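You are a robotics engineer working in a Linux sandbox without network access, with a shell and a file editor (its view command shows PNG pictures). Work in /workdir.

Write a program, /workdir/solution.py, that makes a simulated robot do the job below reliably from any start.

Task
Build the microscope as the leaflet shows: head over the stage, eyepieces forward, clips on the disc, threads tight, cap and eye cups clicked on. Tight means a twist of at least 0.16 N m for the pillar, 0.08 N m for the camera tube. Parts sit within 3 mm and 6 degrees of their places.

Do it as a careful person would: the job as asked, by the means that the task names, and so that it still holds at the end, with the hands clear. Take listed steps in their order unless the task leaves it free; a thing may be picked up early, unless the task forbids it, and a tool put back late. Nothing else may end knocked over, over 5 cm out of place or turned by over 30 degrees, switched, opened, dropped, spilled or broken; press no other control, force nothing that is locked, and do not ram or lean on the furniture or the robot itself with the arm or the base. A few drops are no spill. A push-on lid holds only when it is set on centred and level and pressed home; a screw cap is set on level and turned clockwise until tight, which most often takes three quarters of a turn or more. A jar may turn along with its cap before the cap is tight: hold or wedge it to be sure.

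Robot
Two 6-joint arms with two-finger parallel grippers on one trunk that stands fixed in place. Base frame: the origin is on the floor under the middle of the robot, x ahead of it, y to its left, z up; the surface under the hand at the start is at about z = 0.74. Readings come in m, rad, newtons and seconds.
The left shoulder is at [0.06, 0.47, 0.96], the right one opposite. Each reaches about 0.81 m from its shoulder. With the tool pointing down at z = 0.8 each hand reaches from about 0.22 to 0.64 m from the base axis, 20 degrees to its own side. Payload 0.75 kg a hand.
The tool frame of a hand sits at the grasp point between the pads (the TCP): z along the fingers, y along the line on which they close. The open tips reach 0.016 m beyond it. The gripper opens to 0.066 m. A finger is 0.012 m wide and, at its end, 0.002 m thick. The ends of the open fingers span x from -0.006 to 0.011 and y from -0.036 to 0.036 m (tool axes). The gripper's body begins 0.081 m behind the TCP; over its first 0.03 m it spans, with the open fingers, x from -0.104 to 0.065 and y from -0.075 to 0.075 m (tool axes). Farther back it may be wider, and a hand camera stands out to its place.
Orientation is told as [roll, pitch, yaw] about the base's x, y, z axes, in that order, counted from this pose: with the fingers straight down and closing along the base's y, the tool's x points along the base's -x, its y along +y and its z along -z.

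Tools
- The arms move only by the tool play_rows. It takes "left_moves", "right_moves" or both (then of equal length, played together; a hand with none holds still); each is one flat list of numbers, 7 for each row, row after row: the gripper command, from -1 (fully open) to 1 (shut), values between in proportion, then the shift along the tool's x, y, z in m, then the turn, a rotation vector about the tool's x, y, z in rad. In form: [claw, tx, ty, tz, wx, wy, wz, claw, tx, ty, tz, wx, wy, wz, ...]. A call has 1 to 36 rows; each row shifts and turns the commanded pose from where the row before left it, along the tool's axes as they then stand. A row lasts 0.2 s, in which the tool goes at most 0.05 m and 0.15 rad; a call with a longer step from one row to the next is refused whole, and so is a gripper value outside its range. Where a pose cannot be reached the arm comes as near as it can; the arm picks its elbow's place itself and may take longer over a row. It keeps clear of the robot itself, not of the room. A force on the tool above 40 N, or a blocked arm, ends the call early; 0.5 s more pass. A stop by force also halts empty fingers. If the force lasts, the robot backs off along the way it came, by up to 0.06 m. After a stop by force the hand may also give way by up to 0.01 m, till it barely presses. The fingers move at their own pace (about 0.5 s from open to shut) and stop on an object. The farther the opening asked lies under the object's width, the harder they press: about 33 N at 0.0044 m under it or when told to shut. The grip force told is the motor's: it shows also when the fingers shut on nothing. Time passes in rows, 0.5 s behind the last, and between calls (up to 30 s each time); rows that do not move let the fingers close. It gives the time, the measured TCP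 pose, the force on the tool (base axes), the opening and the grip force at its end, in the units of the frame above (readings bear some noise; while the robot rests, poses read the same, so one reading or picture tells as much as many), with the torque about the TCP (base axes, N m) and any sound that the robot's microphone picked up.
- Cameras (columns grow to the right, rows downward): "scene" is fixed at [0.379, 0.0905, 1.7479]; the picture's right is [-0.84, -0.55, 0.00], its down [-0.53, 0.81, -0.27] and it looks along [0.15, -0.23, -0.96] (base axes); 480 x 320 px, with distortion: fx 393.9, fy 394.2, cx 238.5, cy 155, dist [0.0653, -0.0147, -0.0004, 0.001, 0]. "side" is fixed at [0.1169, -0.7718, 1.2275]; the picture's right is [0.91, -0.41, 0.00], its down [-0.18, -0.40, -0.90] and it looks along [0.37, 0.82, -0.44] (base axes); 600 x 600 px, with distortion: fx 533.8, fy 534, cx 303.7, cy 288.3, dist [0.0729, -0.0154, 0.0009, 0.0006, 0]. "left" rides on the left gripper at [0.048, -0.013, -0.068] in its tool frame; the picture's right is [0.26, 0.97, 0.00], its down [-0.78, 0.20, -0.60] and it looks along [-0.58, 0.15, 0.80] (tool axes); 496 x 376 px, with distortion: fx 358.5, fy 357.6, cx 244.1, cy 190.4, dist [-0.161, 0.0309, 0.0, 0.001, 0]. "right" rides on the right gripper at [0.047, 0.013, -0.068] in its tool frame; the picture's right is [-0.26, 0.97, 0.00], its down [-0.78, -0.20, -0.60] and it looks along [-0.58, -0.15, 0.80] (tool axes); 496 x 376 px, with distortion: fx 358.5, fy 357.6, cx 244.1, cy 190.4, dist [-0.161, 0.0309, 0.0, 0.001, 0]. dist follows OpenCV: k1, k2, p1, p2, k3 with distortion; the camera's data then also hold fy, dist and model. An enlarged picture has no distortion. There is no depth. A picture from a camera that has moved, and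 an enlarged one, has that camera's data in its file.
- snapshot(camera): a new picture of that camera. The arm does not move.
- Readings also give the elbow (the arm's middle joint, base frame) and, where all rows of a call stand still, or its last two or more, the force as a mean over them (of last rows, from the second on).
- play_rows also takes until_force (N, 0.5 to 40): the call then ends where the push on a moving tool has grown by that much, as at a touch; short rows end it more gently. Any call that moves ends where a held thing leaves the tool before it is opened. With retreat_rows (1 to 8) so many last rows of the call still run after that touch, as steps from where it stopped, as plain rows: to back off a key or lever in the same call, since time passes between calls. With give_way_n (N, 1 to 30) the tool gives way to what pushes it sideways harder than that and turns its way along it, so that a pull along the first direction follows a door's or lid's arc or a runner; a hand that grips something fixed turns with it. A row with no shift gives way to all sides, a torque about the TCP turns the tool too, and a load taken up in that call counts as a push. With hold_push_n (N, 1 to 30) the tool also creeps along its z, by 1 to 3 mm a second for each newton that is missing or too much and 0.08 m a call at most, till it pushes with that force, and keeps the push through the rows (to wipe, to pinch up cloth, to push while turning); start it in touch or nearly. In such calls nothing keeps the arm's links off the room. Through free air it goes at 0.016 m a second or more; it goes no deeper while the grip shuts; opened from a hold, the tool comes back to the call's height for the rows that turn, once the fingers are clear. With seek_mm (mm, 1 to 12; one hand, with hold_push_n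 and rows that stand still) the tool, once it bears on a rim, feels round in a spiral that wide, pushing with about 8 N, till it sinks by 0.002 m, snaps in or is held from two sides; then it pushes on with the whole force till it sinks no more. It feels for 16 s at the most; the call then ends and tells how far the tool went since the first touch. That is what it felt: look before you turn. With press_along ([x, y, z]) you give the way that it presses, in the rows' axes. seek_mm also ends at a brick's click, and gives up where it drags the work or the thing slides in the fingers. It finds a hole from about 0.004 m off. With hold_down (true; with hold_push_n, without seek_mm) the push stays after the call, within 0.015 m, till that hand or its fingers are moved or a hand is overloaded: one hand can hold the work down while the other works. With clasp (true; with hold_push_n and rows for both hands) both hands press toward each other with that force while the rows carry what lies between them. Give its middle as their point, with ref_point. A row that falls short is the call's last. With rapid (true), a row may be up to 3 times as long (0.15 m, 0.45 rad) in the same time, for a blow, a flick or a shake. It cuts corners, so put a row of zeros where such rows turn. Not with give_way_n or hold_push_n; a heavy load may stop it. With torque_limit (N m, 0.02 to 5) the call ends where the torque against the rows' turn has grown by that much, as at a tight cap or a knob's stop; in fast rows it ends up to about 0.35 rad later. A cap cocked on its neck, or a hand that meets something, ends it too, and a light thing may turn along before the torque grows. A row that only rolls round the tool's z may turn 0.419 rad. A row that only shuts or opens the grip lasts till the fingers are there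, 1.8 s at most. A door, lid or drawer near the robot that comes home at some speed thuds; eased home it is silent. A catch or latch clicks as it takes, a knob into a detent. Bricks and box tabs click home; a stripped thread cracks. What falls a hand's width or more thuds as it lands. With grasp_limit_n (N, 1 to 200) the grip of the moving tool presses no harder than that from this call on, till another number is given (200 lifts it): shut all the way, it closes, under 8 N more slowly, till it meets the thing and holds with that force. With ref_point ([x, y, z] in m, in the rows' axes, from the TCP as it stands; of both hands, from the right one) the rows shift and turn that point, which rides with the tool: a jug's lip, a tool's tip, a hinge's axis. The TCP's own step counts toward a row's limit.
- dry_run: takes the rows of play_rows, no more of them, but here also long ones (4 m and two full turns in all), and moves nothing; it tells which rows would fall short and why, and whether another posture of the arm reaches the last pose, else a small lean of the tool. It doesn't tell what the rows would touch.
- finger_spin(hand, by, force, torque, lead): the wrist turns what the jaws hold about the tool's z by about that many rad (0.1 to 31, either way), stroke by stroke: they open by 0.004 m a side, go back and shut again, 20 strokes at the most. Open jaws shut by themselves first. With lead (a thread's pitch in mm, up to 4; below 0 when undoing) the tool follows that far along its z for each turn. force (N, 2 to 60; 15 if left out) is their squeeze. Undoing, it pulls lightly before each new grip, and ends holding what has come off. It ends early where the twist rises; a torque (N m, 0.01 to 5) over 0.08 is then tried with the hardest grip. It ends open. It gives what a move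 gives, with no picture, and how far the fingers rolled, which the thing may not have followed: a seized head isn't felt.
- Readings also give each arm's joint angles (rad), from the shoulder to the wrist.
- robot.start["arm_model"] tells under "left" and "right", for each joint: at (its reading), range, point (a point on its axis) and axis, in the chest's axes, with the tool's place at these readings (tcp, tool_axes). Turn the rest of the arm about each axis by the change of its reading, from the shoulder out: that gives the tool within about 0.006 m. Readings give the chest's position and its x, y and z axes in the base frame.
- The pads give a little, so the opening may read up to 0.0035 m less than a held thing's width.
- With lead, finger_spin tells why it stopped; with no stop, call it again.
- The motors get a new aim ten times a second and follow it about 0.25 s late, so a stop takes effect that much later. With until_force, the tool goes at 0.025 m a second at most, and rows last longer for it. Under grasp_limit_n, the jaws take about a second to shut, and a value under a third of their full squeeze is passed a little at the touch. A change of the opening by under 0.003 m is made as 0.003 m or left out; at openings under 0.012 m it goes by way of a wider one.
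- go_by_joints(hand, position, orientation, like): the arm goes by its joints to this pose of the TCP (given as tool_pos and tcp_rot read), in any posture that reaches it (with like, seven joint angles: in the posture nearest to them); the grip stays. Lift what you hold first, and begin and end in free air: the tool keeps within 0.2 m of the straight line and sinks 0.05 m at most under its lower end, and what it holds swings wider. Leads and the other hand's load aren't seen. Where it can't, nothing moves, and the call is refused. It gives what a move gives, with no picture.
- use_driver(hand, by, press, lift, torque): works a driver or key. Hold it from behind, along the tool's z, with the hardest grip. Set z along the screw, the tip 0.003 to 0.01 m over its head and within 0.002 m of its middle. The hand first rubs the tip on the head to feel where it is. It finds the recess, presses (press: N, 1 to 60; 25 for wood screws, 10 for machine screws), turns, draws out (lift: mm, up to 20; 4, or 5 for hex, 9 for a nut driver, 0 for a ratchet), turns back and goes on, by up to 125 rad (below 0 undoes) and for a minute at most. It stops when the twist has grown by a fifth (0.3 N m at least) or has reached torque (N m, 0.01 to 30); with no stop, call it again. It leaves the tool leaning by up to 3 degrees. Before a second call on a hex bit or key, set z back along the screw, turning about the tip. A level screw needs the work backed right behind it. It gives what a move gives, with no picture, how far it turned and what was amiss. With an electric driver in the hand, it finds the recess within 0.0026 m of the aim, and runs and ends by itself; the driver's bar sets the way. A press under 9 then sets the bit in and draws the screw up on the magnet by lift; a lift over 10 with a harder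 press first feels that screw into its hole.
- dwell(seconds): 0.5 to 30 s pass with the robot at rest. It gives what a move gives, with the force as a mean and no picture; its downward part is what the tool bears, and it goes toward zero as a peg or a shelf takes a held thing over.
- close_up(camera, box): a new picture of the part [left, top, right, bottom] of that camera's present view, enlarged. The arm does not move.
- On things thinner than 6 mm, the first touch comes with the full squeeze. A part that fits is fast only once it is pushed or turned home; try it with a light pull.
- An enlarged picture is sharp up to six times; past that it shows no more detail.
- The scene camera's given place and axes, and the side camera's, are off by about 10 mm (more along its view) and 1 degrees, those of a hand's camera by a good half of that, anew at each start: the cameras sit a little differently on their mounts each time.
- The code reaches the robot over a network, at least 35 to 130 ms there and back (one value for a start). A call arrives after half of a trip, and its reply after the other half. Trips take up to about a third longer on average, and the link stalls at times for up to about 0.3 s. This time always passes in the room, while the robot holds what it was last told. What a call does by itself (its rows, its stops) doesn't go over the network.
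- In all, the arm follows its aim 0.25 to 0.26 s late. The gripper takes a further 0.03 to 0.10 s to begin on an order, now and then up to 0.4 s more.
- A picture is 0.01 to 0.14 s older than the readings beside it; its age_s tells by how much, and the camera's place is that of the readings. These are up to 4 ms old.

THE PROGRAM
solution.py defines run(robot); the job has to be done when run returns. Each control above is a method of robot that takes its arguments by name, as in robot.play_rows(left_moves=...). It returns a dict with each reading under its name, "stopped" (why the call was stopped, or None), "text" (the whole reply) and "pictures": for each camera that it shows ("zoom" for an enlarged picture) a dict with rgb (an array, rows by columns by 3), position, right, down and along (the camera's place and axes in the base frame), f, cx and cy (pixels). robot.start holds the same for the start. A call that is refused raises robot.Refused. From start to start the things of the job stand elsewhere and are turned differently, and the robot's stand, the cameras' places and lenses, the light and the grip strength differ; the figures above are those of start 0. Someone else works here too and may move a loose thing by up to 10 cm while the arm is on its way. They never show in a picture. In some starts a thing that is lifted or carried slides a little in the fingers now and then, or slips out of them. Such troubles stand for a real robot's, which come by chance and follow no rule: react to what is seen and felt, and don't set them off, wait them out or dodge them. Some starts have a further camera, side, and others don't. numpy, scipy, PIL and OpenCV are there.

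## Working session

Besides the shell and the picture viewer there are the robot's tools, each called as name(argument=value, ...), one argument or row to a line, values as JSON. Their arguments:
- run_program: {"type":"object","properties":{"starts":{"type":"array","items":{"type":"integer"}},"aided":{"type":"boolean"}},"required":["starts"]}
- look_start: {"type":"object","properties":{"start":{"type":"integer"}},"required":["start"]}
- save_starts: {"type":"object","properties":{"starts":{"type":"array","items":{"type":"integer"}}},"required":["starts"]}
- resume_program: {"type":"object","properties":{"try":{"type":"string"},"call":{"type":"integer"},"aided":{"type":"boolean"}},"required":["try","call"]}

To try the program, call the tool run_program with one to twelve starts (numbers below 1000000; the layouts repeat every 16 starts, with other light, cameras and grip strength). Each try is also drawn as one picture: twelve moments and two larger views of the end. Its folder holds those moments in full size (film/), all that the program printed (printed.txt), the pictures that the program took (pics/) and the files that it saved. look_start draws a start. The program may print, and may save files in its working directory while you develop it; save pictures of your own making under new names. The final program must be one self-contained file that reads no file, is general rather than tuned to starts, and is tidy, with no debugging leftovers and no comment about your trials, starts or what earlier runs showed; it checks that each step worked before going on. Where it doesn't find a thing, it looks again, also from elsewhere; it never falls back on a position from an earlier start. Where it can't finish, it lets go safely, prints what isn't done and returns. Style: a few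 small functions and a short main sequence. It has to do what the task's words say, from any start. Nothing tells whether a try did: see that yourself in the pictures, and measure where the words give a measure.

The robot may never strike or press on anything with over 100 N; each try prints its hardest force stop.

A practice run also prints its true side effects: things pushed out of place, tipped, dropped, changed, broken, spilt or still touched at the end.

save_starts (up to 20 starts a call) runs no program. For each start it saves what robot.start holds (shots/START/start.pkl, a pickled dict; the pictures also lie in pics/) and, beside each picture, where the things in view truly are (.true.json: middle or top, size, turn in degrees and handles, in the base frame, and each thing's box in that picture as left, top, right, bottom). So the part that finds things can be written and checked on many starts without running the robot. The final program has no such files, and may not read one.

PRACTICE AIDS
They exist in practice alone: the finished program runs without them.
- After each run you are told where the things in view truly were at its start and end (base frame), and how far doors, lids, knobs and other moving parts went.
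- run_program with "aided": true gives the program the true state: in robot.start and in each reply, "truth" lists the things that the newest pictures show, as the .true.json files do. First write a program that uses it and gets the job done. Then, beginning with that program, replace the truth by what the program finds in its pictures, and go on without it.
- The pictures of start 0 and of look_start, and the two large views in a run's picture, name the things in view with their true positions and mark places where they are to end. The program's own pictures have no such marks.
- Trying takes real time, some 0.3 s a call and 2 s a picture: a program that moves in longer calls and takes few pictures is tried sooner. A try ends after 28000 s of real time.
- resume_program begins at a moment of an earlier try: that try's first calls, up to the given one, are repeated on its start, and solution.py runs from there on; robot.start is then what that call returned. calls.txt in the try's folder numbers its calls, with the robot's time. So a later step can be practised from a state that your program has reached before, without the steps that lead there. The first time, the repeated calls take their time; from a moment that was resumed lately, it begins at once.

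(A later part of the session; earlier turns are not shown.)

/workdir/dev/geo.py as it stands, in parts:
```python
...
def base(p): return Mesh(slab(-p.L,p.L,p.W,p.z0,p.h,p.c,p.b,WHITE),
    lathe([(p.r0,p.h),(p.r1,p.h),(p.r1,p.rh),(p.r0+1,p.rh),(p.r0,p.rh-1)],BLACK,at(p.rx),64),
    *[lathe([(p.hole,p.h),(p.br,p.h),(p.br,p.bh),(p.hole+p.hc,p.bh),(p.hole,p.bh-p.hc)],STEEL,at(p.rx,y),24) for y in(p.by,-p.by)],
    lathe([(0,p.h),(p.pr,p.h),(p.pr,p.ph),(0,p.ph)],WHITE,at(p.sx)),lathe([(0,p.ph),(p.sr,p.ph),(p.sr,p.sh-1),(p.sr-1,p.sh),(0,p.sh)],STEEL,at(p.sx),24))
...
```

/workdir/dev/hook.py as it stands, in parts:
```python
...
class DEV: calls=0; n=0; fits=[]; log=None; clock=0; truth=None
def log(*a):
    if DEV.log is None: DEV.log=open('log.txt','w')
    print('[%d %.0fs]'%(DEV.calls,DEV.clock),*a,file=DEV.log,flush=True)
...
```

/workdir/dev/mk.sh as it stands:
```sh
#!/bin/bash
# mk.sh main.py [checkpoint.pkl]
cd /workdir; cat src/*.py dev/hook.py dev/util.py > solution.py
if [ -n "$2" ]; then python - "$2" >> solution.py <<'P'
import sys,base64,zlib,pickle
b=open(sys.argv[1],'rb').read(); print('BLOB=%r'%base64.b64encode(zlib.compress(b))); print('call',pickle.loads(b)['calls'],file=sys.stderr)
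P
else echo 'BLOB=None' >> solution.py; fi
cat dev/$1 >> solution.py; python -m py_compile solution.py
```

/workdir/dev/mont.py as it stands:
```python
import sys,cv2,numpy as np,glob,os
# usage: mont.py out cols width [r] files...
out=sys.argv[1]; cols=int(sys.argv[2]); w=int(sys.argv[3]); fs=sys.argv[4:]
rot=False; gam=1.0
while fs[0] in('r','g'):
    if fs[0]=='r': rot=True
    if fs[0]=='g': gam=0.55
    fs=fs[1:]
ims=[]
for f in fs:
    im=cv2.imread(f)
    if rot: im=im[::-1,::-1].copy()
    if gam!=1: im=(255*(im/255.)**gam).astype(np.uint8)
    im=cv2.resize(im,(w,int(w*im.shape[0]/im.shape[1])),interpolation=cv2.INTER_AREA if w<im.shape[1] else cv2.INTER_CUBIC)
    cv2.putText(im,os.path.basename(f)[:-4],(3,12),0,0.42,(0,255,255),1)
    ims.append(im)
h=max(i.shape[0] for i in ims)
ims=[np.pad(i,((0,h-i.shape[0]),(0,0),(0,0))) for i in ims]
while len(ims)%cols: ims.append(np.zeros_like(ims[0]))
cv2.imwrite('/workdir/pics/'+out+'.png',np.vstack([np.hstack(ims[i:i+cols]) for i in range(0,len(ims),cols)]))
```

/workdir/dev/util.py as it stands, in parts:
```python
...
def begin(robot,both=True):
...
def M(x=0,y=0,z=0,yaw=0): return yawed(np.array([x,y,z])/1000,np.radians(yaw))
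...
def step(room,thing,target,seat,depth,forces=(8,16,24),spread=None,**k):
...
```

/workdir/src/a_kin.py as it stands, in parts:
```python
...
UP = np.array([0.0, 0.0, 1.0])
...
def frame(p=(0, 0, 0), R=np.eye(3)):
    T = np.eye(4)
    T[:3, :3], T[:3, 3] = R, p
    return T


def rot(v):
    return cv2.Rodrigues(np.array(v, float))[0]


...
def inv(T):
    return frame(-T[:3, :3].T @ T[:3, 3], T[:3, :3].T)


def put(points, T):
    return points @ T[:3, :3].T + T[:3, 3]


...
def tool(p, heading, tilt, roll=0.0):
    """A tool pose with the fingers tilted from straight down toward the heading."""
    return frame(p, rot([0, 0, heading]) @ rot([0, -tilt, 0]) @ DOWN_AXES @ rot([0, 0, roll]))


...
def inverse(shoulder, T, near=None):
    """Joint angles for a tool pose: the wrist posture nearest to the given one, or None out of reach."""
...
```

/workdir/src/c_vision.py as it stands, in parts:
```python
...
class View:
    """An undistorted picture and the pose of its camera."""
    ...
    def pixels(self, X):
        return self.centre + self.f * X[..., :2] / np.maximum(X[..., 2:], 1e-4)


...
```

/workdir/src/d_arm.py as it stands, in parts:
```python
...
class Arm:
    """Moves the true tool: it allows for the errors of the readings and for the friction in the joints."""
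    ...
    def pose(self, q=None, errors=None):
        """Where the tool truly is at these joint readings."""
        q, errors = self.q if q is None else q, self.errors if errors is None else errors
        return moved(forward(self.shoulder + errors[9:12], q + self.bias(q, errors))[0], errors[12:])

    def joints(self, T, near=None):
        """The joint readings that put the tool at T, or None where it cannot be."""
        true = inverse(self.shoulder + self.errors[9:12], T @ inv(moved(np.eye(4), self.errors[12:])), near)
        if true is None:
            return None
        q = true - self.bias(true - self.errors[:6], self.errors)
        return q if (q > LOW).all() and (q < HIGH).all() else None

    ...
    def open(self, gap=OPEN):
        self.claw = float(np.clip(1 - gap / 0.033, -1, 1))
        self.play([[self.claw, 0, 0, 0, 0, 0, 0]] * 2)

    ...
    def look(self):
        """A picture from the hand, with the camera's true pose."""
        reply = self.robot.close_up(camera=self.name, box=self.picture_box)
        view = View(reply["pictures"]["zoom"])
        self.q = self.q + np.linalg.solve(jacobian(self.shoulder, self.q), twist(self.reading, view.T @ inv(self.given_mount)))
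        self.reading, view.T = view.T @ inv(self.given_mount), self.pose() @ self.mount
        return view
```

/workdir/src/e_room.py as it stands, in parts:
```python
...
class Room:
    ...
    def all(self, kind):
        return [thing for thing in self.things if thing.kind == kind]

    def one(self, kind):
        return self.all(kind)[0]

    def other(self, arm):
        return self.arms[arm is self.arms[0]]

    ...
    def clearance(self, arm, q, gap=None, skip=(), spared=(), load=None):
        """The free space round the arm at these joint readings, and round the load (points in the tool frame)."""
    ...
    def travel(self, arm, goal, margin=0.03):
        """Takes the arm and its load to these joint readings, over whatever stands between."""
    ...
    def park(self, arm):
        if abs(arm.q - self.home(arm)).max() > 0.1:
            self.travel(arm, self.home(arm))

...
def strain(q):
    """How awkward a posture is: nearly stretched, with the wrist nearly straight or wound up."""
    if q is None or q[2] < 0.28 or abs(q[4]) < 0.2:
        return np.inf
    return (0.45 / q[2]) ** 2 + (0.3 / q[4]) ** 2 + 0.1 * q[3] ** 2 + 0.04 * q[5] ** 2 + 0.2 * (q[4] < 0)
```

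resume_program(
  try="019_start4",
  call=192,
  aided=true,
)

```text
start 4: the program crashed; ended at 403 s after 93 calls; force stops 0; side effects: scope arm is still touched; picture: runs/020_start4/film.png
truly, at the start (base frame, m): microscope base middle [0.507, -0.052, 0.759], turned -94.0 degrees; stage disc middle [0.266, 0.066, 0.744], turned -88.0 degrees; stage clip middle [0.339, 0.054, 0.759], turned 174.0 degrees; stage clip middle [0.335, 0.008, 0.759], turned 174.0 degrees; stop collar middle [0.266, -0.06, 0.747], turned -91.0 degrees; focus arm middle [0.532, -0.208, 0.766], turned -76.0 degrees; microscope head middle [0.523, 0.112, 0.8], turned -93.0 degrees; eyepiece middle [0.345, -0.051, 0.765], turned -96.0 degrees; eyepiece middle [0.339, -0.111, 0.765], turned -96.0 degrees; microscope camera middle [0.656, -0.223, 0.767], turned -93.0 degrees; pillar middle [0.661, 0.095, 0.837], turned -53.0 degrees; pillar cap middle [0.359, -0.184, 0.748], turned -83.0 degrees; eye cup middle [0.239, -0.165, 0.748], turned -67.0 degrees; eye cup middle [0.253, -0.246, 0.748], turned -98.0 degrees; camera tube middle [0.367, -0.259, 0.762], turned -97.0 degrees; eyepiece rest middle [0.347, -0.031, 0.748], turned -96.0 degrees
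truly, at the end (base frame, m): microscope base middle [0.508, -0.053, 0.759], turned -95.0 degrees; stage disc middle [0.266, 0.066, 0.744], turned -88.0 degrees; stage clip middle [0.339, 0.054, 0.759], turned 174.0 degrees; stage clip middle [0.335, 0.008, 0.759], turned 174.0 degrees; stop collar middle [0.58, -0.058, 0.859], turned 108.0 degrees; focus arm middle [0.442, -0.301, 0.842], turned -82.0 degrees; microscope head middle [0.523, 0.112, 0.8], turned -93.0 degrees; eyepiece middle [0.345, -0.051, 0.765], turned -96.0 degrees; eyepiece middle [0.339, -0.111, 0.765], turned -96.0 degrees; microscope camera middle [0.656, -0.223, 0.767], turned -93.0 degrees; pillar middle [0.58, -0.059, 0.856], turned -27.0 degrees; pillar cap middle [0.359, -0.184, 0.748], turned -83.0 degrees; eye cup middle [0.239, -0.165, 0.748], turned -67.0 degrees; eye cup middle [0.253, -0.246, 0.748], turned -98.0 degrees; camera tube middle [0.367, -0.259, 0.762], turned -97.0 degrees; camera rest middle [0.656, -0.223, 0.75], turned -93.0 degrees
Traceback (most recent call last):
  File "solution.py", line 1012, in run
    try: main(robot)
         ~~~~^^^^^^^
  File "solution.py", line 1098, in main
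    step(room,o('arm'),P,M(0,0,97),.081,(8,16))
    ~~~~^^^^^^^^^^^^^^^^^^^^^^^^^^^^^^^^^^^^^^^
  File "solution.py", line 1087, in step
    arm,axis=bring(room,thing,target,seat,depth,spread or [.003,.003,.002,.004,.004,.01],**k)
             ~~~~~^^^^^^^^^^^^^^^^^^^^^^^^^^^^^^^^^^^^^^^^^^^^^^^^^^^^^^^^^^^^^^^^^^^^^^^^^^^
  File "solution.py", line 1063, in bring
    goal,axis=offer(room,arm,target,seat,depth,spread)
              ~~~~~^^^^^^^^^^^^^^^^^^^^^^^^^^^^^^^^^^^
  File "solution.py", line 907, in offer
    room.travel(arm, arm.joints(goal(depth + 0.008) @ frame(-0.045 * UP)), 0.02)
    ~~~~~~~~~~~^^^^^^^^^^^^^^^^^^^^^^^^^^^^^^^^^^^^^^^^^^^^^^^^^^^^^^^^^^^^^^^^^
  File "solution.py", line 677, in travel
    arm.jump(stops.pop(0))
    ~~~~~~~~^^^^^^^^^^^^^^
  File "solution.py", line 544, in jump
    self.note(self.robot.go_by_joints(hand=self.name, position=T[:3, 3].tolist(), orientation=angles.tolist(), like=like.tolist()))
              ~~~~~~~~~~~~~~~~~~~~~~~^^^^^^^^^^^^^^^^^^^^^^^^^^^^^^^^^^^^^^^^^^^^^^^^^^^^^^^^^^^^^^^^^^^^^^^^^^^^^^^^^^^^^^^^^^^^^
  File "solution.py", line 957, in g
    r=f(**kw); DEV.calls+=1; DEV.clock=r.get('clock',DEV.clock)
Refused: it found no way there; nothing moved
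```

```bash
cd /workdir; cat $(ls -d runs/* | tail -1)/log.txt | cut -c1-200
```

```text
[193 0s] plan collar right tilt 30.0 q [57. 66. 56. 15. 79. 38.] [  43.   59.   46.  -16.   44. -156.] cpu 0.8
[196 323s]  locate collar v0 q0.78 [-1.1 -1.8  0.2 -0.   0.  -0. ] at [264.9 -61.8 740.2]
[197 325s]  run_up off [ 2.   2.1 -2.4] F [ 0.8 -0.2  1.7]
[198 325s]  locate collar v1 q0.78 [-0.5 -0.1 -0.6 -0.  -0.   0. ] at [264.4 -62.  739.6]
[204 330s]  feed 5 miss [-0.9  0.4  0.9] [0.4 0.1 0.4] F [ 1.2  1.9 -0.5]
[207 335s]  hold collar v2 q0.81 [ 0.7 -0.2 -0.1 -2.6 -0.1  0. ] gap 36.1
[207 335s] lifted F [ 2.3  2.1 -1.6] [ 0.07 -0.07  0.01] lag [[ 0.03  0.01 -0.2   0.   -0.56  0.  ]
 [ 0.12  0.44  0.98  0.    0.1   0.  ]]
[209 335s]   TRUE collar [265. -60. 766.] yaw -1.0 tilt 1 z [0.766, 0.78]
[212 346s]  hold collar v3 q0.83 [-0.   0.  -0.1  0.2  0.   0. ] gap 36.1
[212 346s]  locate pillar v3 q0.79 [ 0.1  1.4  0.1 -0.   0.  -0. ] at [579.9 -57.4 767.5]
[213 348s]  run_up off [-1.8 -0.4 -1.2] F [7.4 6.3 0.6]
[219 352s]  feed 6 miss [ -0.9   2.  -15.6] [-0.2  0.3  0.3] F [5.7 5.9 0.9]
[220 352s]  hold collar v4 q0.78 [ 0.  -0.2 -2.8  0.   0.1  0. ] gap 36.1
[220 352s]  locate pillar v4 q0.87 [ 0.2  0.1  0.3 -0.   0.   0. ] at [580.  -57.3 767.9]
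[225 357s]  feed 5 miss [ 0.8  2.2 -8.7] [-0.1  0.1  0.3] F [ 2.8  2.9 -0.2]
[228 357s]   TRUE collar [579. -59. 954.] yaw 190.0 tilt 2 z [0.954, 0.97]
[228 357s]   TRUE pillar [580. -57. 767.] yaw 63.0 tilt 0 z [0.767, 0.945]
[241 367s]  sink 13 of 99.0 got 20.5 [  0.4   1.1 -20.5   0.5  -0.4  -0.3] F [5.7 6.1 2.3]
[243 367s]   TRUE collar [580. -58. 934.] yaw 190.0 tilt 2 z [0.934, 0.949]
[243 367s]   TRUE pillar [580. -57. 767.] yaw 63.0 tilt 0 z [0.767, 0.945]
[243 367s]   TRUE collar [580. -57. 934.] yaw 190.0 tilt 2 z [0.934, 0.949]
[246 370s] press 8 click False [-0.8 -1.4 -5.7 -0.3  0.3 -0.1] [ 7.2  4.7 -4.6]
[248 370s]   TRUE collar [580. -59. 928.] yaw 190.0 tilt 2 z [0.928, 0.944]
[250 374s] press 16 click False [-0.5 -0.4  1.4 -0.1  0.2 -0.1] [-1.1 -1.3 -2.4]
[252 374s]   TRUE collar [580. -59. 929.] yaw 189.0 tilt 6 z [0.929, 0.947]
[252 374s]   TRUE collar [579. -59. 929.] yaw 189.0 tilt 6 z [0.929, 0.947]
[255 378s]  locate collar v5 q0.23 [0. 0. 0. 0. 0. 0.] at [578.5 -60.3 930.7]
[255 378s] SEAT [-1.5 -3.  79.8  0.1 -0.1 29.2]
[257 378s]   TRUE collar [580. -58. 852.] yaw 198.0 tilt 0 z [0.852, 0.866]
[257 378s]   TRUE pillar [580. -59. 767.] yaw 63.0 tilt 0 z [0.767, 0.945]
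[258 378s] CHECKPOINT collar call 258
[258 378s] plan arm right tilt 50.0 q [ 36.  52.  89.  57. -20. -45.] [ 53.  59.  46. -55.  51.  81.] cpu 0.1
[263 384s]  locate arm v6 q0.71 [ 3.4  0.  -2.  -0.   0.1 -0.3] at [ 589.3 -194.5  738. ]
[264 386s]  run_up off [0.8 0.1 0.7] F [-2.9 -1.2  1.6]
[265 386s]  locate arm v7 q0.61 [ 0.1 -0.6  0.  -0.  -0.  -0.1] at [ 589.4 -195.1  738. ]
[278 397s]  feed 12 miss [ 0.2 -0.6 -0.2] [-0.4 -0.4 -0.6] F [-3.4 -2.1  3.6]
[281 401s]  hold arm v8 q0.43 [ 0.2 -0.   1.6  0.1 -0.9  0.7] gap 39.8
[281 401s] lifted F [ 3.2  2.9 -5.3] [-0.01 -0.12 -0.03] lag [[ 0.02 -0.08  0.1   0.   -0.38  0.  ]
 [ 0.06  0.27  0.71  0.   -0.01  0.  ]]
[283 401s]   TRUE arm [ 586.9 -193.5  764. ] yaw 14.0 tilt 0 z [0.764, 0.817]
```

```bash
cd /workdir; cat >> dev/util.py <<'E'
TRACE=[]
_play=Arm.play
def play(s,rows,**o):
    r=_play(s,rows,**o); TRACE.append((DEV.calls,DEV.clock,s.name,len(rows),inverse(s.shoulder,s.aim,s.q),s.q,s.pose(),s.force,s.torque,s.gap,s.held and s.held.kind)); return r
Arm.play=play
_dump=dump
def dump(): _dump(); pickle.dump(TRACE,open('trace.pkl','wb'))
E
cat > dev/tr.py <<'E'
import pickle,sys,numpy as np
np.set_printoptions(precision=2,suppress=True,linewidth=200,floatmode='fixed',sign=' ')
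T=pickle.load(open(sys.argv[1]+'/trace.pkl','rb')); a,b=int(sys.argv[2]),int(sys.argv[3])
for p,t in zip(T,T[1:]):
    if a<=t[0]<=b: print(t[0],t[3],'dcmd',np.degrees(t[4]-p[4])[:5],'dq',np.degrees(t[5]-p[5])[:5],'q-c',np.degrees(t[5]-t[4])[:5],'dp',np.round(1e3*(t[6]-p[6])[:3,3],1),t[7].round(0))
E
cat > dev/m5.py <<'E'
def main(robot):
    room=begin(robot); o=room.one; base=o('base'); P=o('pillar'); P.T=base.T@M(72,0,27)
    for a in room.arms: a.lag[:]=0
    step(room,o('collar'),P,M(0,0,85),.093,())
E
dev/mk.sh m5.py runs/019_start4/cp_screwed.pkl
```

```text
call 192
```

resume_program(
  try="019_start4",
  call=192,
  aided=true,
)

```text
start 4: the program ran to its end; ended at 372 s after 60 calls; force stops 0; side effects: none; picture: runs/021_start4/film.png
truly, at the start (base frame, m): microscope base middle [0.507, -0.052, 0.759], turned -94.0 degrees; stage disc middle [0.266, 0.066, 0.744], turned -88.0 degrees; stage clip middle [0.339, 0.054, 0.759], turned 174.0 degrees; stage clip middle [0.335, 0.008, 0.759], turned 174.0 degrees; stop collar middle [0.266, -0.06, 0.747], turned -91.0 degrees; focus arm middle [0.532, -0.208, 0.766], turned -76.0 degrees; microscope head middle [0.523, 0.112, 0.8], turned -93.0 degrees; eyepiece middle [0.345, -0.051, 0.765], turned -96.0 degrees; eyepiece middle [0.339, -0.111, 0.765], turned -96.0 degrees; microscope camera middle [0.656, -0.223, 0.767], turned -93.0 degrees; pillar middle [0.661, 0.095, 0.837], turned -53.0 degrees; pillar cap middle [0.359, -0.184, 0.748], turned -83.0 degrees; eye cup middle [0.239, -0.165, 0.748], turned -67.0 degrees; eye cup middle [0.253, -0.246, 0.748], turned -98.0 degrees; camera tube middle [0.367, -0.259, 0.762], turned -97.0 degrees; eyepiece rest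 middle [0.347, -0.031, 0.748], turned -96.0 degrees
truly, at the end (base frame, m): microscope base middle [0.508, -0.052, 0.759], turned -94.0 degrees; stage disc middle [0.266, 0.066, 0.744], turned -88.0 degrees; stage clip middle [0.339, 0.054, 0.759], turned 174.0 degrees; stage clip middle [0.335, 0.008, 0.759], turned 174.0 degrees; stop collar middle [0.579, -0.059, 0.938], turned 101.0 degrees; focus arm middle [0.532, -0.208, 0.766], turned -76.0 degrees; microscope head middle [0.523, 0.112, 0.8], turned -93.0 degrees; eyepiece middle [0.345, -0.051, 0.765], turned -96.0 degrees; eyepiece middle [0.339, -0.111, 0.765], turned -96.0 degrees; microscope camera middle [0.656, -0.223, 0.767], turned -93.0 degrees; pillar middle [0.58, -0.057, 0.856], turned -27.0 degrees; pillar cap middle [0.359, -0.184, 0.748], turned -83.0 degrees; eye cup middle [0.239, -0.165, 0.748], turned -67.0 degrees; eye cup middle [0.253, -0.246, 0.748], turned -98.0 degrees; camera tube middle [0.367, -0.259, 0.762], turned -97.0 degrees; camera rest middle [0.656, -0.223, 0.75], turned -93.0 degrees
```

```bash
cd /workdir; d=$(ls -d runs/* | tail -1); cat $d/log.txt | cut -c1-150; python dev/tr.py $d 210 240
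```

```text
[193 0s] plan collar right tilt 30.0 q [57. 66. 56. 15. 79. 38.] [  43.   59.   46.  -16.   44. -156.] cpu 0.8
[196 323s]  locate collar v0 q0.76 [-1.3 -1.7 -0.  -0.   0.  -0. ] at [264.7 -61.7 740. ]
[197 325s]  run_up off [ 0.8  0.3 -4.3] F [1.4 0.6 1.3]
[198 325s]  locate collar v1 q0.78 [-0.7 -0.4 -0.7  0.   0.  -0. ] at [264.1 -62.1 739.3]
[206 332s]  feed 7 miss [-0.2 -0.4 -0.2] [0.4 0.1 0.5] F [0.8 2.1 0.9]
[209 337s]  hold collar v2 q0.82 [ 1.4 -0.1  1.3 -2.8 -0.   0. ] gap 36.3
[209 337s] lifted F [ 3.   4.2 -2.8] [ 0.05 -0.04  0.01] lag [[ 0.02  0.08 -0.21  0.   -0.08  0.  ]
 [ 0.    0.23  0.14  0.   -0.02  0.  ]]
[211 337s]   TRUE collar [266. -58. 764.] yaw -2.0 tilt 0 z [0.764, 0.778]
[214 347s]  hold collar v3 q0.84 [-0.   0.  -0.1  0.2  0.1  0. ] gap 36.3
[214 347s]  locate pillar v3 q0.80 [ 0.2  1.3  0.2 -0.   0.   0. ] at [580.  -57.6 767.6]
[215 349s]  run_up off [-0.6 -2.1  3.3] F [4.7 4.8 2.1]
[220 353s]  feed 5 miss [ -0.3   3.1 -18.6] [-0.1  0.4  0.2] F [ 1.2  1.8 -1. ]
[221 353s]  hold collar v4 q0.81 [-0.   0.   0.   0.   0.2  0. ] gap 36.3
[221 353s]  locate pillar v4 q0.83 [ 0.1  0.4  0.5 -0.   0.  -0. ] at [580.1 -57.2 768.1]
[225 356s]  feed 4 miss [  0.2   3.5 -18.7] [-0.2  0.2  0.2] F [ 1.7  1.4 -1.3]
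[228 356s]   TRUE collar [580. -60. 965.] yaw 191.0 tilt 3 z [0.965, 0.981]
[228 356s]   TRUE pillar [580. -57. 767.] yaw 63.0 tilt 0 z [0.767, 0.945]
[243 368s]  sink 15 of 97.0 got 27.5 [ -0.5   0.4 -27.5   0.4  -0.3  -0.5] F [7.4 7.6 3.7]
[245 368s]   TRUE collar [580. -60. 937.] yaw 190.0 tilt 2 z [0.937, 0.953]
[245 368s]   TRUE pillar [580. -57. 767.] yaw 63.0 tilt 0 z [0.767, 0.945]
[249 372s]  locate collar v5 q0.38 [-0.1 -0.1 -1.4 -0.2  0.1  0. ] at [579.6 -60.5 936.9]
[249 372s] SEAT [-0.4 -3.3 83.8  0.3 -0.4 29.3]
[251 372s]   TRUE collar [579. -59. 924.] yaw 191.0 tilt 15 z [0.924, 0.951]
[251 372s]   TRUE pillar [580. -57. 767.] yaw 63.0 tilt 0 z [0.767, 0.945]
[252 372s] CHECKPOINT collar call 252
213 44 dcmd [-12.53  -8.60 -24.80 -31.24 -16.07] dq [-12.39 -12.12 -22.24 -31.52 -16.70] q-c [ 0.07 -0.11  2.11 -0.21 -1.01] dp [285.90 -10.70 227.20] [-3.00 -3.00 -2.00]
215 5 dcmd [-0.94  4.57 -6.85  0.31  0.34] dq [-1.12  6.71 -7.41  0.35  0.47] q-c [-0.11  2.03  1.55 -0.17 -0.88] dp [ 22.90   5.70 -25.10] [ 5.00  5.00  2.00]
216 1 dcmd [ 0.12 -0.00  0.00 -0.07  0.03] dq [ 0.15  0.03  0.32 -0.11 -0.06] q-c [-0.08  2.06  1.86 -0.20 -0.96] dp [-1.30  0.60 -2.30] [-1.00 -2.00 -2.00]
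217 1 dcmd [ 0.06 -0.00  0.00 -0.03  0.02] dq [ 0.09 -0.05  0.08 -0.08 -0.08] q-c [-0.06  2.01  1.94 -0.25 -1.07] dp [-0.40  0.60  0.20] [ 1.00  2.00 -0.00]
218 1 dcmd [ 0.00 -0.00  0.00 -0.00  0.00] dq [ 0.01 -0.01 -0.06 -0.00  0.01] q-c [-0.05  2.00  1.88 -0.26 -1.05] dp [ 0.00  0.10  0.50] [ 1.00  1.00 -1.00]
219 1 dcmd [ 0.00  0.00  0.00  0.00  0.00] dq [ 0.00 -0.04 -0.07  0.00  0.05] q-c [-0.05  1.96  1.81 -0.25 -1.01] dp [-0.00  0.00  0.80] [ 2.00  0.00 -0.00]
220 1 dcmd [ 0.00  0.00  0.00 -0.00  0.00] dq [ 0.01 -0.00  0.01 -0.02 -0.03] q-c [-0.04  1.96  1.82 -0.27 -1.04] dp [ 0.00  0.10  0.00] [ 1.00  2.00 -1.00]
222 1 dcmd [ 0.00 -0.00  0.01 -0.00 -0.01] dq [ 0.04  0.01 -0.04  0.00  0.03] q-c [-0.00  1.97  1.77 -0.27 -0.99] dp [-0.30  0.30  0.10] [ 1.00  1.00 -1.00]
223 1 dcmd [ 0.00  0.00  0.00  0.00  0.00] dq [-0.02 -0.03  0.01  0.01  0.07] q-c [-0.02  1.93  1.79 -0.25 -0.92] dp [-0.10 -0.30  0.20] [ 1.00  2.00 -0.00]
224 1 dcmd [ 0.00  0.00  0.00  0.00  0.00] dq [ 0.01  0.00 -0.03 -0.00  0.02] q-c [-0.01  1.94  1.76 -0.26 -0.90] dp [-0.10  0.10  0.10] [ 1.00  1.00 -1.00]
225 1 dcmd [ 0.00  0.00  0.00  0.00  0.00] dq [ 0.00 -0.06  0.11 -0.03 -0.10] q-c [-0.01  1.87  1.87 -0.29 -1.00] dp [ 0.00 -0.00  0.10] [ 2.00  1.00 -1.00]
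229 1 dcmd [ 0.00 -0.13  0.63 -0.06 -0.48] dq [-0.00  0.03 -0.04  0.02 -0.14] q-c [-0.01  2.04  1.20 -0.20 -0.66] dp [ 0.30  0.40  0.10] [ 6.00  5.00  2.00]
230 1 dcmd [ 0.00 -0.12  0.61 -0.06 -0.47] dq [ 0.00 -0.04  0.30 -0.05 -0.25] q-c [-0.01  2.12  0.89 -0.19 -0.44] dp [ 0.10 -0.00 -1.20] [ 6.00  5.00  1.00]
231 1 dcmd [ 0.00 -0.11  0.59 -0.06 -0.46] dq [-0.01  0.02  0.36 -0.02 -0.38] q-c [-0.01  2.26  0.65 -0.15 -0.36] dp [ 0.20  0.10 -2.10] [ 5.00  6.00  1.00]
232 1 dcmd [ 0.00 -0.10  0.58 -0.06 -0.45] dq [ 0.01 -0.00  0.49 -0.10 -0.45] q-c [-0.00  2.36  0.56 -0.18 -0.35] dp [ 0.10  0.00 -2.60] [ 5.00  6.00  2.00]
233 1 dcmd [ 0.00 -0.10  0.56 -0.06 -0.45] dq [ 0.01  0.08  1.28 -0.13 -0.70] q-c [ 0.01  2.54  1.29 -0.25 -0.60] dp [-0.80 -0.90 -8.60] [ 6.00  6.00  1.00]
234 1 dcmd [ 0.00 -0.09  0.55 -0.06 -0.44] dq [-0.00 -0.05  0.64 -0.04 -0.53] q-c [ 0.00  2.58  1.38 -0.22 -0.69] dp [-0.10 -0.10 -3.00] [ 6.00  7.00  2.00]
235 1 dcmd [ 0.00 -0.08  0.53 -0.06 -0.43] dq [ 0.00  0.02  0.25 -0.08 -0.29] q-c [ 0.00  2.68  1.10 -0.23 -0.54] dp [ 0.20  0.00 -1.40] [ 7.00  7.00  1.00]
236 1 dcmd [ 0.00 -0.07  0.52 -0.07 -0.43] dq [-0.01 -0.06  0.58 -0.06 -0.39] q-c [-0.00  2.69  1.16 -0.23 -0.50] dp [-0.20 -0.40 -2.60] [ 7.00  7.00  0.00]
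237 1 dcmd [ 0.00 -0.07  0.50 -0.07 -0.42] dq [ 0.03  0.03  0.15 -0.04 -0.31] q-c [ 0.02  2.78  0.80 -0.21 -0.39] dp [ 0.20  0.60 -0.80] [ 8.00  6.00  1.00]
238 1 dcmd [ 0.00 -0.06  0.49 -0.07 -0.42] dq [-0.02 -0.04  0.76 -0.09 -0.59] q-c [ 0.00  2.80  1.07 -0.23 -0.57] dp [-0.10 -0.50 -3.70] [ 6.00  7.00  1.00]
239 1 dcmd [ 0.00 -0.05  0.48 -0.07 -0.41] dq [-0.00 -0.08  0.12 -0.01 -0.04] q-c [ 0.00  2.77  0.71 -0.17 -0.20] dp [-0.20 -0.20  0.20] [ 4.00  3.00 -1.00]
240 1 dcmd [ 0.00 -0.05  0.47 -0.07 -0.40] dq [ 0.01 -0.16  0.67 -0.13 -0.75] q-c [ 0.01  2.66  0.91 -0.23 -0.54] dp [ 0.30  0.20 -1.50] [ 7.00  7.00  2.00]
```

```bash
cd /workdir; python dev/mont.py a 3 500 runs/021_start4/v00[1-4].jpg runs/020_start4/v00[78].jpg
```

```text
(no output)
```

View /workdir/pics/a.png

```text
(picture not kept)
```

```bash
cd /workdir; cat dev/ba2.py dev/ba.py; python - <<'E'
import cv2
im=cv2.imread('runs/021_start4/v002.jpg'); print(im.shape)
E
```

```text
exec(open('/workdir/dev/ba.py').read())
sets=pickle.load(open('/workdir/dev/sets.pkl','rb'))
PAR['base'].update(rx=-28,sx=72); PAR['head'].update(px=0,ph=90,sh=99,ex=-40,x0=-28,x1=31,h1=87); PAR['foot'].update(h=7); PAR['cradle'].update(r=23.5,h=19);PAR['clip'].update(w=5)
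FIX={'base':['L','W','sh'],'disc':[],'arm':['bz','mz0'],'pillar':['h'],'rest':[],'clip':['rp','t'],'camera':['rn'],'eyepiece':[],'head':[]}
runs=sorted({s['run'] for s in sets}); BB={}
for s in sets:
    BB.setdefault(s['run'],[[k,T.copy(),T.copy()] for k,T in s['B']]); s['V']=[View(p) for p in s['pics']]
for B in BB.values():
    for b in B:
        if b[0]=='head': b[1]=move(b[1],np.r_[-0.004,0,0,0,0,0]); b[2]=b[1].copy()
idx={};n=0
for k in G:
    for a in PAR[k]:
        if a not in FIX.get(k,[]): idx[k,a]=n;n+=1
for i,s in enumerate(sets): idx['cam',i]=n;n+=6
for r,B in BB.items():
    for j in range(len(B)): idx[r,j]=n;n+=6
P0={k:dict(v) for k,v in PAR.items()}
for it,mm in enumerate([3,3,2.5,2,2,1.5,1.2,1,.8,.6,.5,.5]):
    M={k:build(k) for k in G}
    dV={(k,a):(build(k,**{a:PAR[k][a]+.01}).v-M[k].v)/.01 for k in G for a in PAR[k] if (k,a) in idx}
    H=np.zeros((n,n)); g=np.zeros(n); tot=[]
    for i,s in enumerate(sets):
        B=BB[s['run']]; Ci=inv(s['C']); sc=[(M[k],Ci@T) for k,T,_ in B]
        for v,kind in zip(s['V'],s['kinds']):
            vis=[j for j,(m,T) in enumerate(sc) if (lambda u:((u.max(0)>0)&(u.min(0)<[v.w,v.h])).all())(v.px(put(m.v[::7],T)))]
            for j in vis:
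                k=B[j][0]
                if k!=kind and (k,kind) not in(('foot','pillar'),('cradle','camera')): continue
                m,T=sc[j]; o=outline(v,m,T,[sc[a] for a in vis],500)
                if o is None or len(o['P'])<10: continue
                reach=max(1.5,mm/1000*v.f/T[2,3])
                uv,nn=normals(v,o['P'],o['D'],T); off,w=match(v,uv,nn,o['tone'],reach)
                A=rows_of(v,o['P'],nn,T); w=w/(1+(off/(0.4*reach))**2)**2*0.1; tot.append(np.mean(abs(off)<1))
                X=put(o['P'],T); gc=A[:,:3]@T[:3,:3].T
                cols=list(range(idx[s['run'],j],idx[s['run'],j]+6))+list(range(idx['cam',i],idx['cam',i]+6)); Jm=[A,-gc,-np.cross(X,gc)]
                for a in PAR[k]:
                    if (k,a) in idx:
                        d=dV[k,a]; dp=d[m.e[o['k'],0]]*o['t']+d[m.e[o['k'],1]]*(1-o['t'])
                        Jm.append((A[:,:3]*dp).sum(1)[:,None]); cols.append(idx[k,a])
                Jm=np.hstack(Jm); H[np.ix_(cols,cols)]+=Jm.T@(Jm*w[:,None]); g[cols]+=Jm.T@(w*off)
    for k in G:
        for a in PAR[k]:
            if (k,a) in idx: c=idx[k,a]; H[c,c]+=1; g[c]+=(P0[k][a]-PAR[k][a])*0.3
    for i in range(len(sets)): c=idx['cam',i]; H[range(c,c+6),range(c,c+6)]+=1e4
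    for r,B in BB.items():
        for j,(k,T,T0) in enumerate(B):
            sx=0.004 if k in('head','arm','clip') else 0.0003
            W=1/np.array([sx,0.0003,1e-6,1e-5,1e-5,0.005 if k in('base','arm','head','clip','rest') else 1e-5])**2; c=idx[r,j]; D=inv(T0)@T
            H[range(c,c+6),range(c,c+6)]+=W; g[c:c+6]-=W*np.r_[D[:3,3],Rot.from_matrix(D[:3,:3]).as_rotvec()]
    x=np.linalg.solve(H,g)
    for k in G:
        for a in PAR[k]:
            if (k,a) in idx: PAR[k][a]+=x[idx[k,a]]*1.3
    for i,s in enumerate(sets): s['C']=move(s['C'],x[idx['cam',i]:][:6])
    for r,B in BB.items():
        for j,b in enumerate(B): b[1]=move(b[1],x[idx[r,j]:][:6])
    print(it,np.mean(tot))
for k in G: print(k,' '.join('%s=%.1f'%kv for kv in PAR[k].items()))
for r,B in BB.items(): print([(k,((inv(T0)@T)[:2,3]*1000).round(1)) for k,T,T0 in B if k in('head','arm','clip')])
json.dump(PAR,open(PF,'w'))
for s in sets: s['B']=[(k,T) for k,T,_ in BB[s['run']]]; del s['V']
pickle.dump(sets,open('/workdir/dev/sets2.pkl','wb'))
M={k:build(k) for k in G}
ims=[]
for s,ks in((sets[0],('head','clip','cup')),(sets[2],('head','base','arm'))):
    for k in ks:
        p=s['pics'][s['kinds'].index(k)]; ims.append(draw(View(p),[(M[k],inv(s['C'])@T) for k,T in s['B']],1))
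sheet(ims,3)
import pickle,glob,json,types,sys,os
for f in('kin','vis','draw','geo'): exec(open(f'/workdir/dev/{f}.py').read())
np.set_printoptions(precision=2,suppress=True,linewidth=200)
PF='/workdir/dev/params.json'
PAR={k:dict(v[1]) for k,v in G.items()}
if os.path.exists(PF):
    for k,v in json.load(open(PF)).items(): PAR[k].update({a:b for a,b in v.items() if a in PAR[k]})
def build(k,**ch): return G[k][0](types.SimpleNamespace(**{**PAR[k],**ch}))
NAME={'microscope base':'base','stage disc':'disc','stage clip':'clip','stop collar':'collar','focus arm':'arm','microscope head':'head','eyepiece':'eyepiece','microscope camera':'camera','pillar':'pillar','pillar cap':'cap','eye cup':'cup','camera tube':'tube','eyepiece rest':'rest'}
def true_pose(t):
    k=NAME[t['name']]; yaw=np.radians(t['yaw']+(0 if k=='clip' else 90)); R=rv([0,0,yaw])
    off={'clip':-0.0155,'arm':0.058,'head':0.015}.get(k,0)
    p=np.array(t['centre'])+R@[off,0,0]; p[2]=t['foot_top_z'][0]
    return k,frame(p,R)
def bodies(truth):
    B=[true_pose(t) for t in truth if t['name'] in NAME]
    for k,T in list(B):
        if k in('camera','pillar'): U=T.copy(); U[2,3]=0.74; B.append(({'camera':'cradle','pillar':'foot'}[k],U))
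    return B
(375, 496, 3)
```

```bash
cd /workdir; cat > dev/mg.py <<'E'
def zoom(arm,thing):
    v=arm.look(); uv=v.pixels(put(thing.mesh.v,inv(v.T)@thing.T)); c=(uv.min(0)+uv.max(0))/2; h=max(np.ptp(uv[:,0])/2*1.15+6,(np.ptp(uv[:,1])/2*1.15+6)*1.32,42)
    d=(c-v.centre)/v.f; d=d*(1-.161*(d@d)+.031*(d@d)**2); c=v.centre+358*d; h*=358/v.f*.95
    box=[int(max(0,c[0]-h)),int(max(0,c[1]-h/1.32)),int(min(496,c[0]+h)),int(min(376,c[1]+h/1.32))]
    p=arm.robot.close_up(camera=arm.name,box=box)['pictures']['zoom']; z=View(p); z.T=v.T@inv(arm.reading@arm.given_mount)@z.T
    return dict(kind=thing.kind,rgb=cv2.imencode('.png',z.rgb)[1],T=z.T,f=z.f,c=z.centre,arm=arm.name,gap=arm.gap,tool=arm.pose(),idx=None)
def main(robot):
    room=begin(robot); out=[]; rng=np.random.default_rng(1)
    for arm,kinds in((room.arms[0],'base arm camera tube cap cup collar eyepiece clip disc'),(room.arms[1],'head pillar foot head')):
        room.park(room.other(arm))
        for k in kinds.split():
            t=room.one(k) if k!='cup' else room.all(k)[0]
            c=put(t.mesh.middle,t.T); out_=np.arctan2(*(c-arm.shoulder)[1::-1]); size=np.ptp(t.mesh.v,axis=0).max()
            for tilt in(.12,.6,.9,1.25,.8):
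                for i in range(300):
                    cam=tool(c,out_+rng.uniform(-1,1)*(1.7 if tilt>.2 else 3),tilt-i*.001*(tilt>.5),rng.uniform(-3.14,3.14))
                    q=arm.joints(cam@frame(-(.12+size*.6+i*.0002)*UP)@inv(arm.mount)@frame(R=rot([0,.12,0])))
                    if strain(q)<3 and q[4]>0 and room.clearance(arm,q)>.025: break
                else: log('no view',k,tilt); continue
                try: room.travel(arm,q)
                except Exception as e: log(e); continue
                o=zoom(arm,t); o['idx']=room.things.index(t); out.append(o)
    pickle.dump((out,[(t.kind,t.T) for t in room.things]),open('geo.pkl','wb'))
E
dev/mk.sh mg.py
```

```text
(no output)
```

run_program(
  starts=[12],
  aided=true,
)

```text
start 12: the program ran to its end; ended at 519 s after 254 calls; force stops 0; side effects: none; picture: runs/022_start12/film.png
truly, at the start (base frame, m): microscope base middle [0.496, -0.088, 0.759], turned -90.0 degrees; stage disc middle [0.356, 0.14, 0.744], turned -104.0 degrees; stage clip middle [0.324, 0.03, 0.759], turned 180.0 degrees; stage clip middle [0.324, -0.016, 0.759], turned 180.0 degrees; stop collar middle [0.261, -0.051, 0.747], turned -98.0 degrees; focus arm middle [0.53, -0.23, 0.766], turned -95.0 degrees; microscope head middle [0.462, 0.073, 0.8], turned -97.0 degrees; eyepiece middle [0.34, -0.074, 0.765], turned -90.0 degrees; eyepiece middle [0.34, -0.134, 0.765], turned -90.0 degrees; microscope camera middle [0.681, -0.211, 0.767], turned -113.0 degrees; pillar middle [0.64, 0.067, 0.837], turned -120.0 degrees; pillar cap middle [0.245, -0.138, 0.748], turned -62.0 degrees; eye cup middle [0.232, -0.2, 0.748], turned -104.0 degrees; eye cup middle [0.343, -0.25, 0.748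], turned -67.0 degrees; camera tube middle [0.414, -0.266, 0.762], turned -96.0 degrees; eyepiece rest middle [0.34, -0.054, 0.748], turned -90.0 degrees
truly, at the end (base frame, m): microscope base middle [0.496, -0.088, 0.759], turned -90.0 degrees; stage disc middle [0.356, 0.14, 0.744], turned -104.0 degrees; stage clip middle [0.324, 0.03, 0.759], turned 180.0 degrees; stage clip middle [0.324, -0.016, 0.759], turned 180.0 degrees; stop collar middle [0.261, -0.051, 0.747], turned -98.0 degrees; focus arm middle [0.53, -0.23, 0.766], turned -95.0 degrees; microscope head middle [0.462, 0.073, 0.8], turned -97.0 degrees; eyepiece middle [0.34, -0.074, 0.765], turned -90.0 degrees; eyepiece middle [0.34, -0.134, 0.765], turned -90.0 degrees; microscope camera middle [0.681, -0.211, 0.767], turned -113.0 degrees; pillar middle [0.64, 0.067, 0.837], turned -120.0 degrees; pillar cap middle [0.245, -0.138, 0.748], turned -62.0 degrees; eye cup middle [0.232, -0.2, 0.748], turned -104.0 degrees; eye cup middle [0.343, -0.25, 0.748], turned -67.0 degrees; camera tube middle [0.414, -0.266, 0.762], turned -96.0 degrees; eyepiece rest middle [0.34, -0.054, 0.748], turned -90.0 degrees
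```

```bash
cd /workdir; d=$(ls -d runs/* | tail -1); cat $d/log.txt | cut -c1-150; mkdir -p pics/g; python - $d <<'E'
import pickle,sys,cv2,numpy as np
out,th=pickle.load(open(sys.argv[1]+'/geo.pkl','rb'))
for i,o in enumerate(out):
    im=cv2.imdecode(o['rgb'],1)[:,:,::-1]; g=0.45 if o['kind'] in('cap','cup','collar','eyepiece') else 0.8
    cv2.imwrite('pics/g/%s_%02d.jpg'%(o['kind'],i),(255*(im/255.)**g).astype(np.uint8))
print([(o['kind'],round(o['f'])) for o in out])
E
python dev/mont.py a 5 380 pics/g/{cap,cup,collar,eyepiece,clip}_*.jpg
```

```text
[4 6s] ['base', 'disc', 'clip', 'clip', 'collar', 'arm', 'head', 'eyepiece', 'eyepiece', 'camera', 'pillar', 'cap', 'cup', 'cup', 'tube', 'cradle', 'f
[23 51s] errors [-0.31  2.32 -0.72  1.74  3.15 -0.28 -0.1  -0.01  0.05] [7.5 2.3 5.4] [2.5 1.4 0.2 0.1 0.3 0.1]
[43 108s] errors [ 0.1   0.57 -0.36 -2.15 -1.42 -0.73 -0.03  0.04 -0.14] [-7.4  5.7 -1.2] [ 4.3 -0.3 -1.9  0.1  0.2 -0.6]
[43 108s] CHECKPOINT cal call 43
[149 293s] no view collar 1.25
[183 354s] no free way for the right arm
[183 354s] no free way for the right arm
[226 443s] no view foot 0.12
[233 460s] no view foot 1.25
[('base', 420), ('base', 325), ('base', 410), ('base', 396), ('base', 315), ('arm', 524), ('arm', 394), ('arm', 478), ('arm', 600), ('arm', 512), ('camera', 953), ('camera', 892), ('camera', 891), ('camera', 981), ('camera', 884), ('tube', 1215), ('tube', 908), ('tube', 851), ('tube', 912), ('tube', 1119), ('cap', 1431), ('cap', 1463), ('cap', 1634), ('cap', 1899), ('cap', 1529), ('cup', 1142), ('cup', 1275), ('cup', 1227), ('cup', 1583), ('cup', 1160), ('collar', 1056), ('collar', 1084), ('collar', 1327), ('collar', 1275), ('eyepiece', 1264), ('eyepiece', 1313), ('eyepiece', 939), ('eyepiece', 1120), ('eyepiece', 1020), ('clip', 1276), ('clip',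 1108), ('clip', 1064), ('clip', 1352), ('clip', 1046), ('disc', 976), ('disc', 1111), ('disc', 849), ('head', 493), ('head', 488), ('head', 548), ('head', 446), ('head', 476), ('pillar', 1192), ('pillar', 812), ('pillar', 608), ('pillar', 554), ('pillar', 535), ('foot', 945), ('foot', 861), ('foot', 1005), ('head', 538), ('head', 543), ('head', 444), ('head', 473), ('head', 457)]
```

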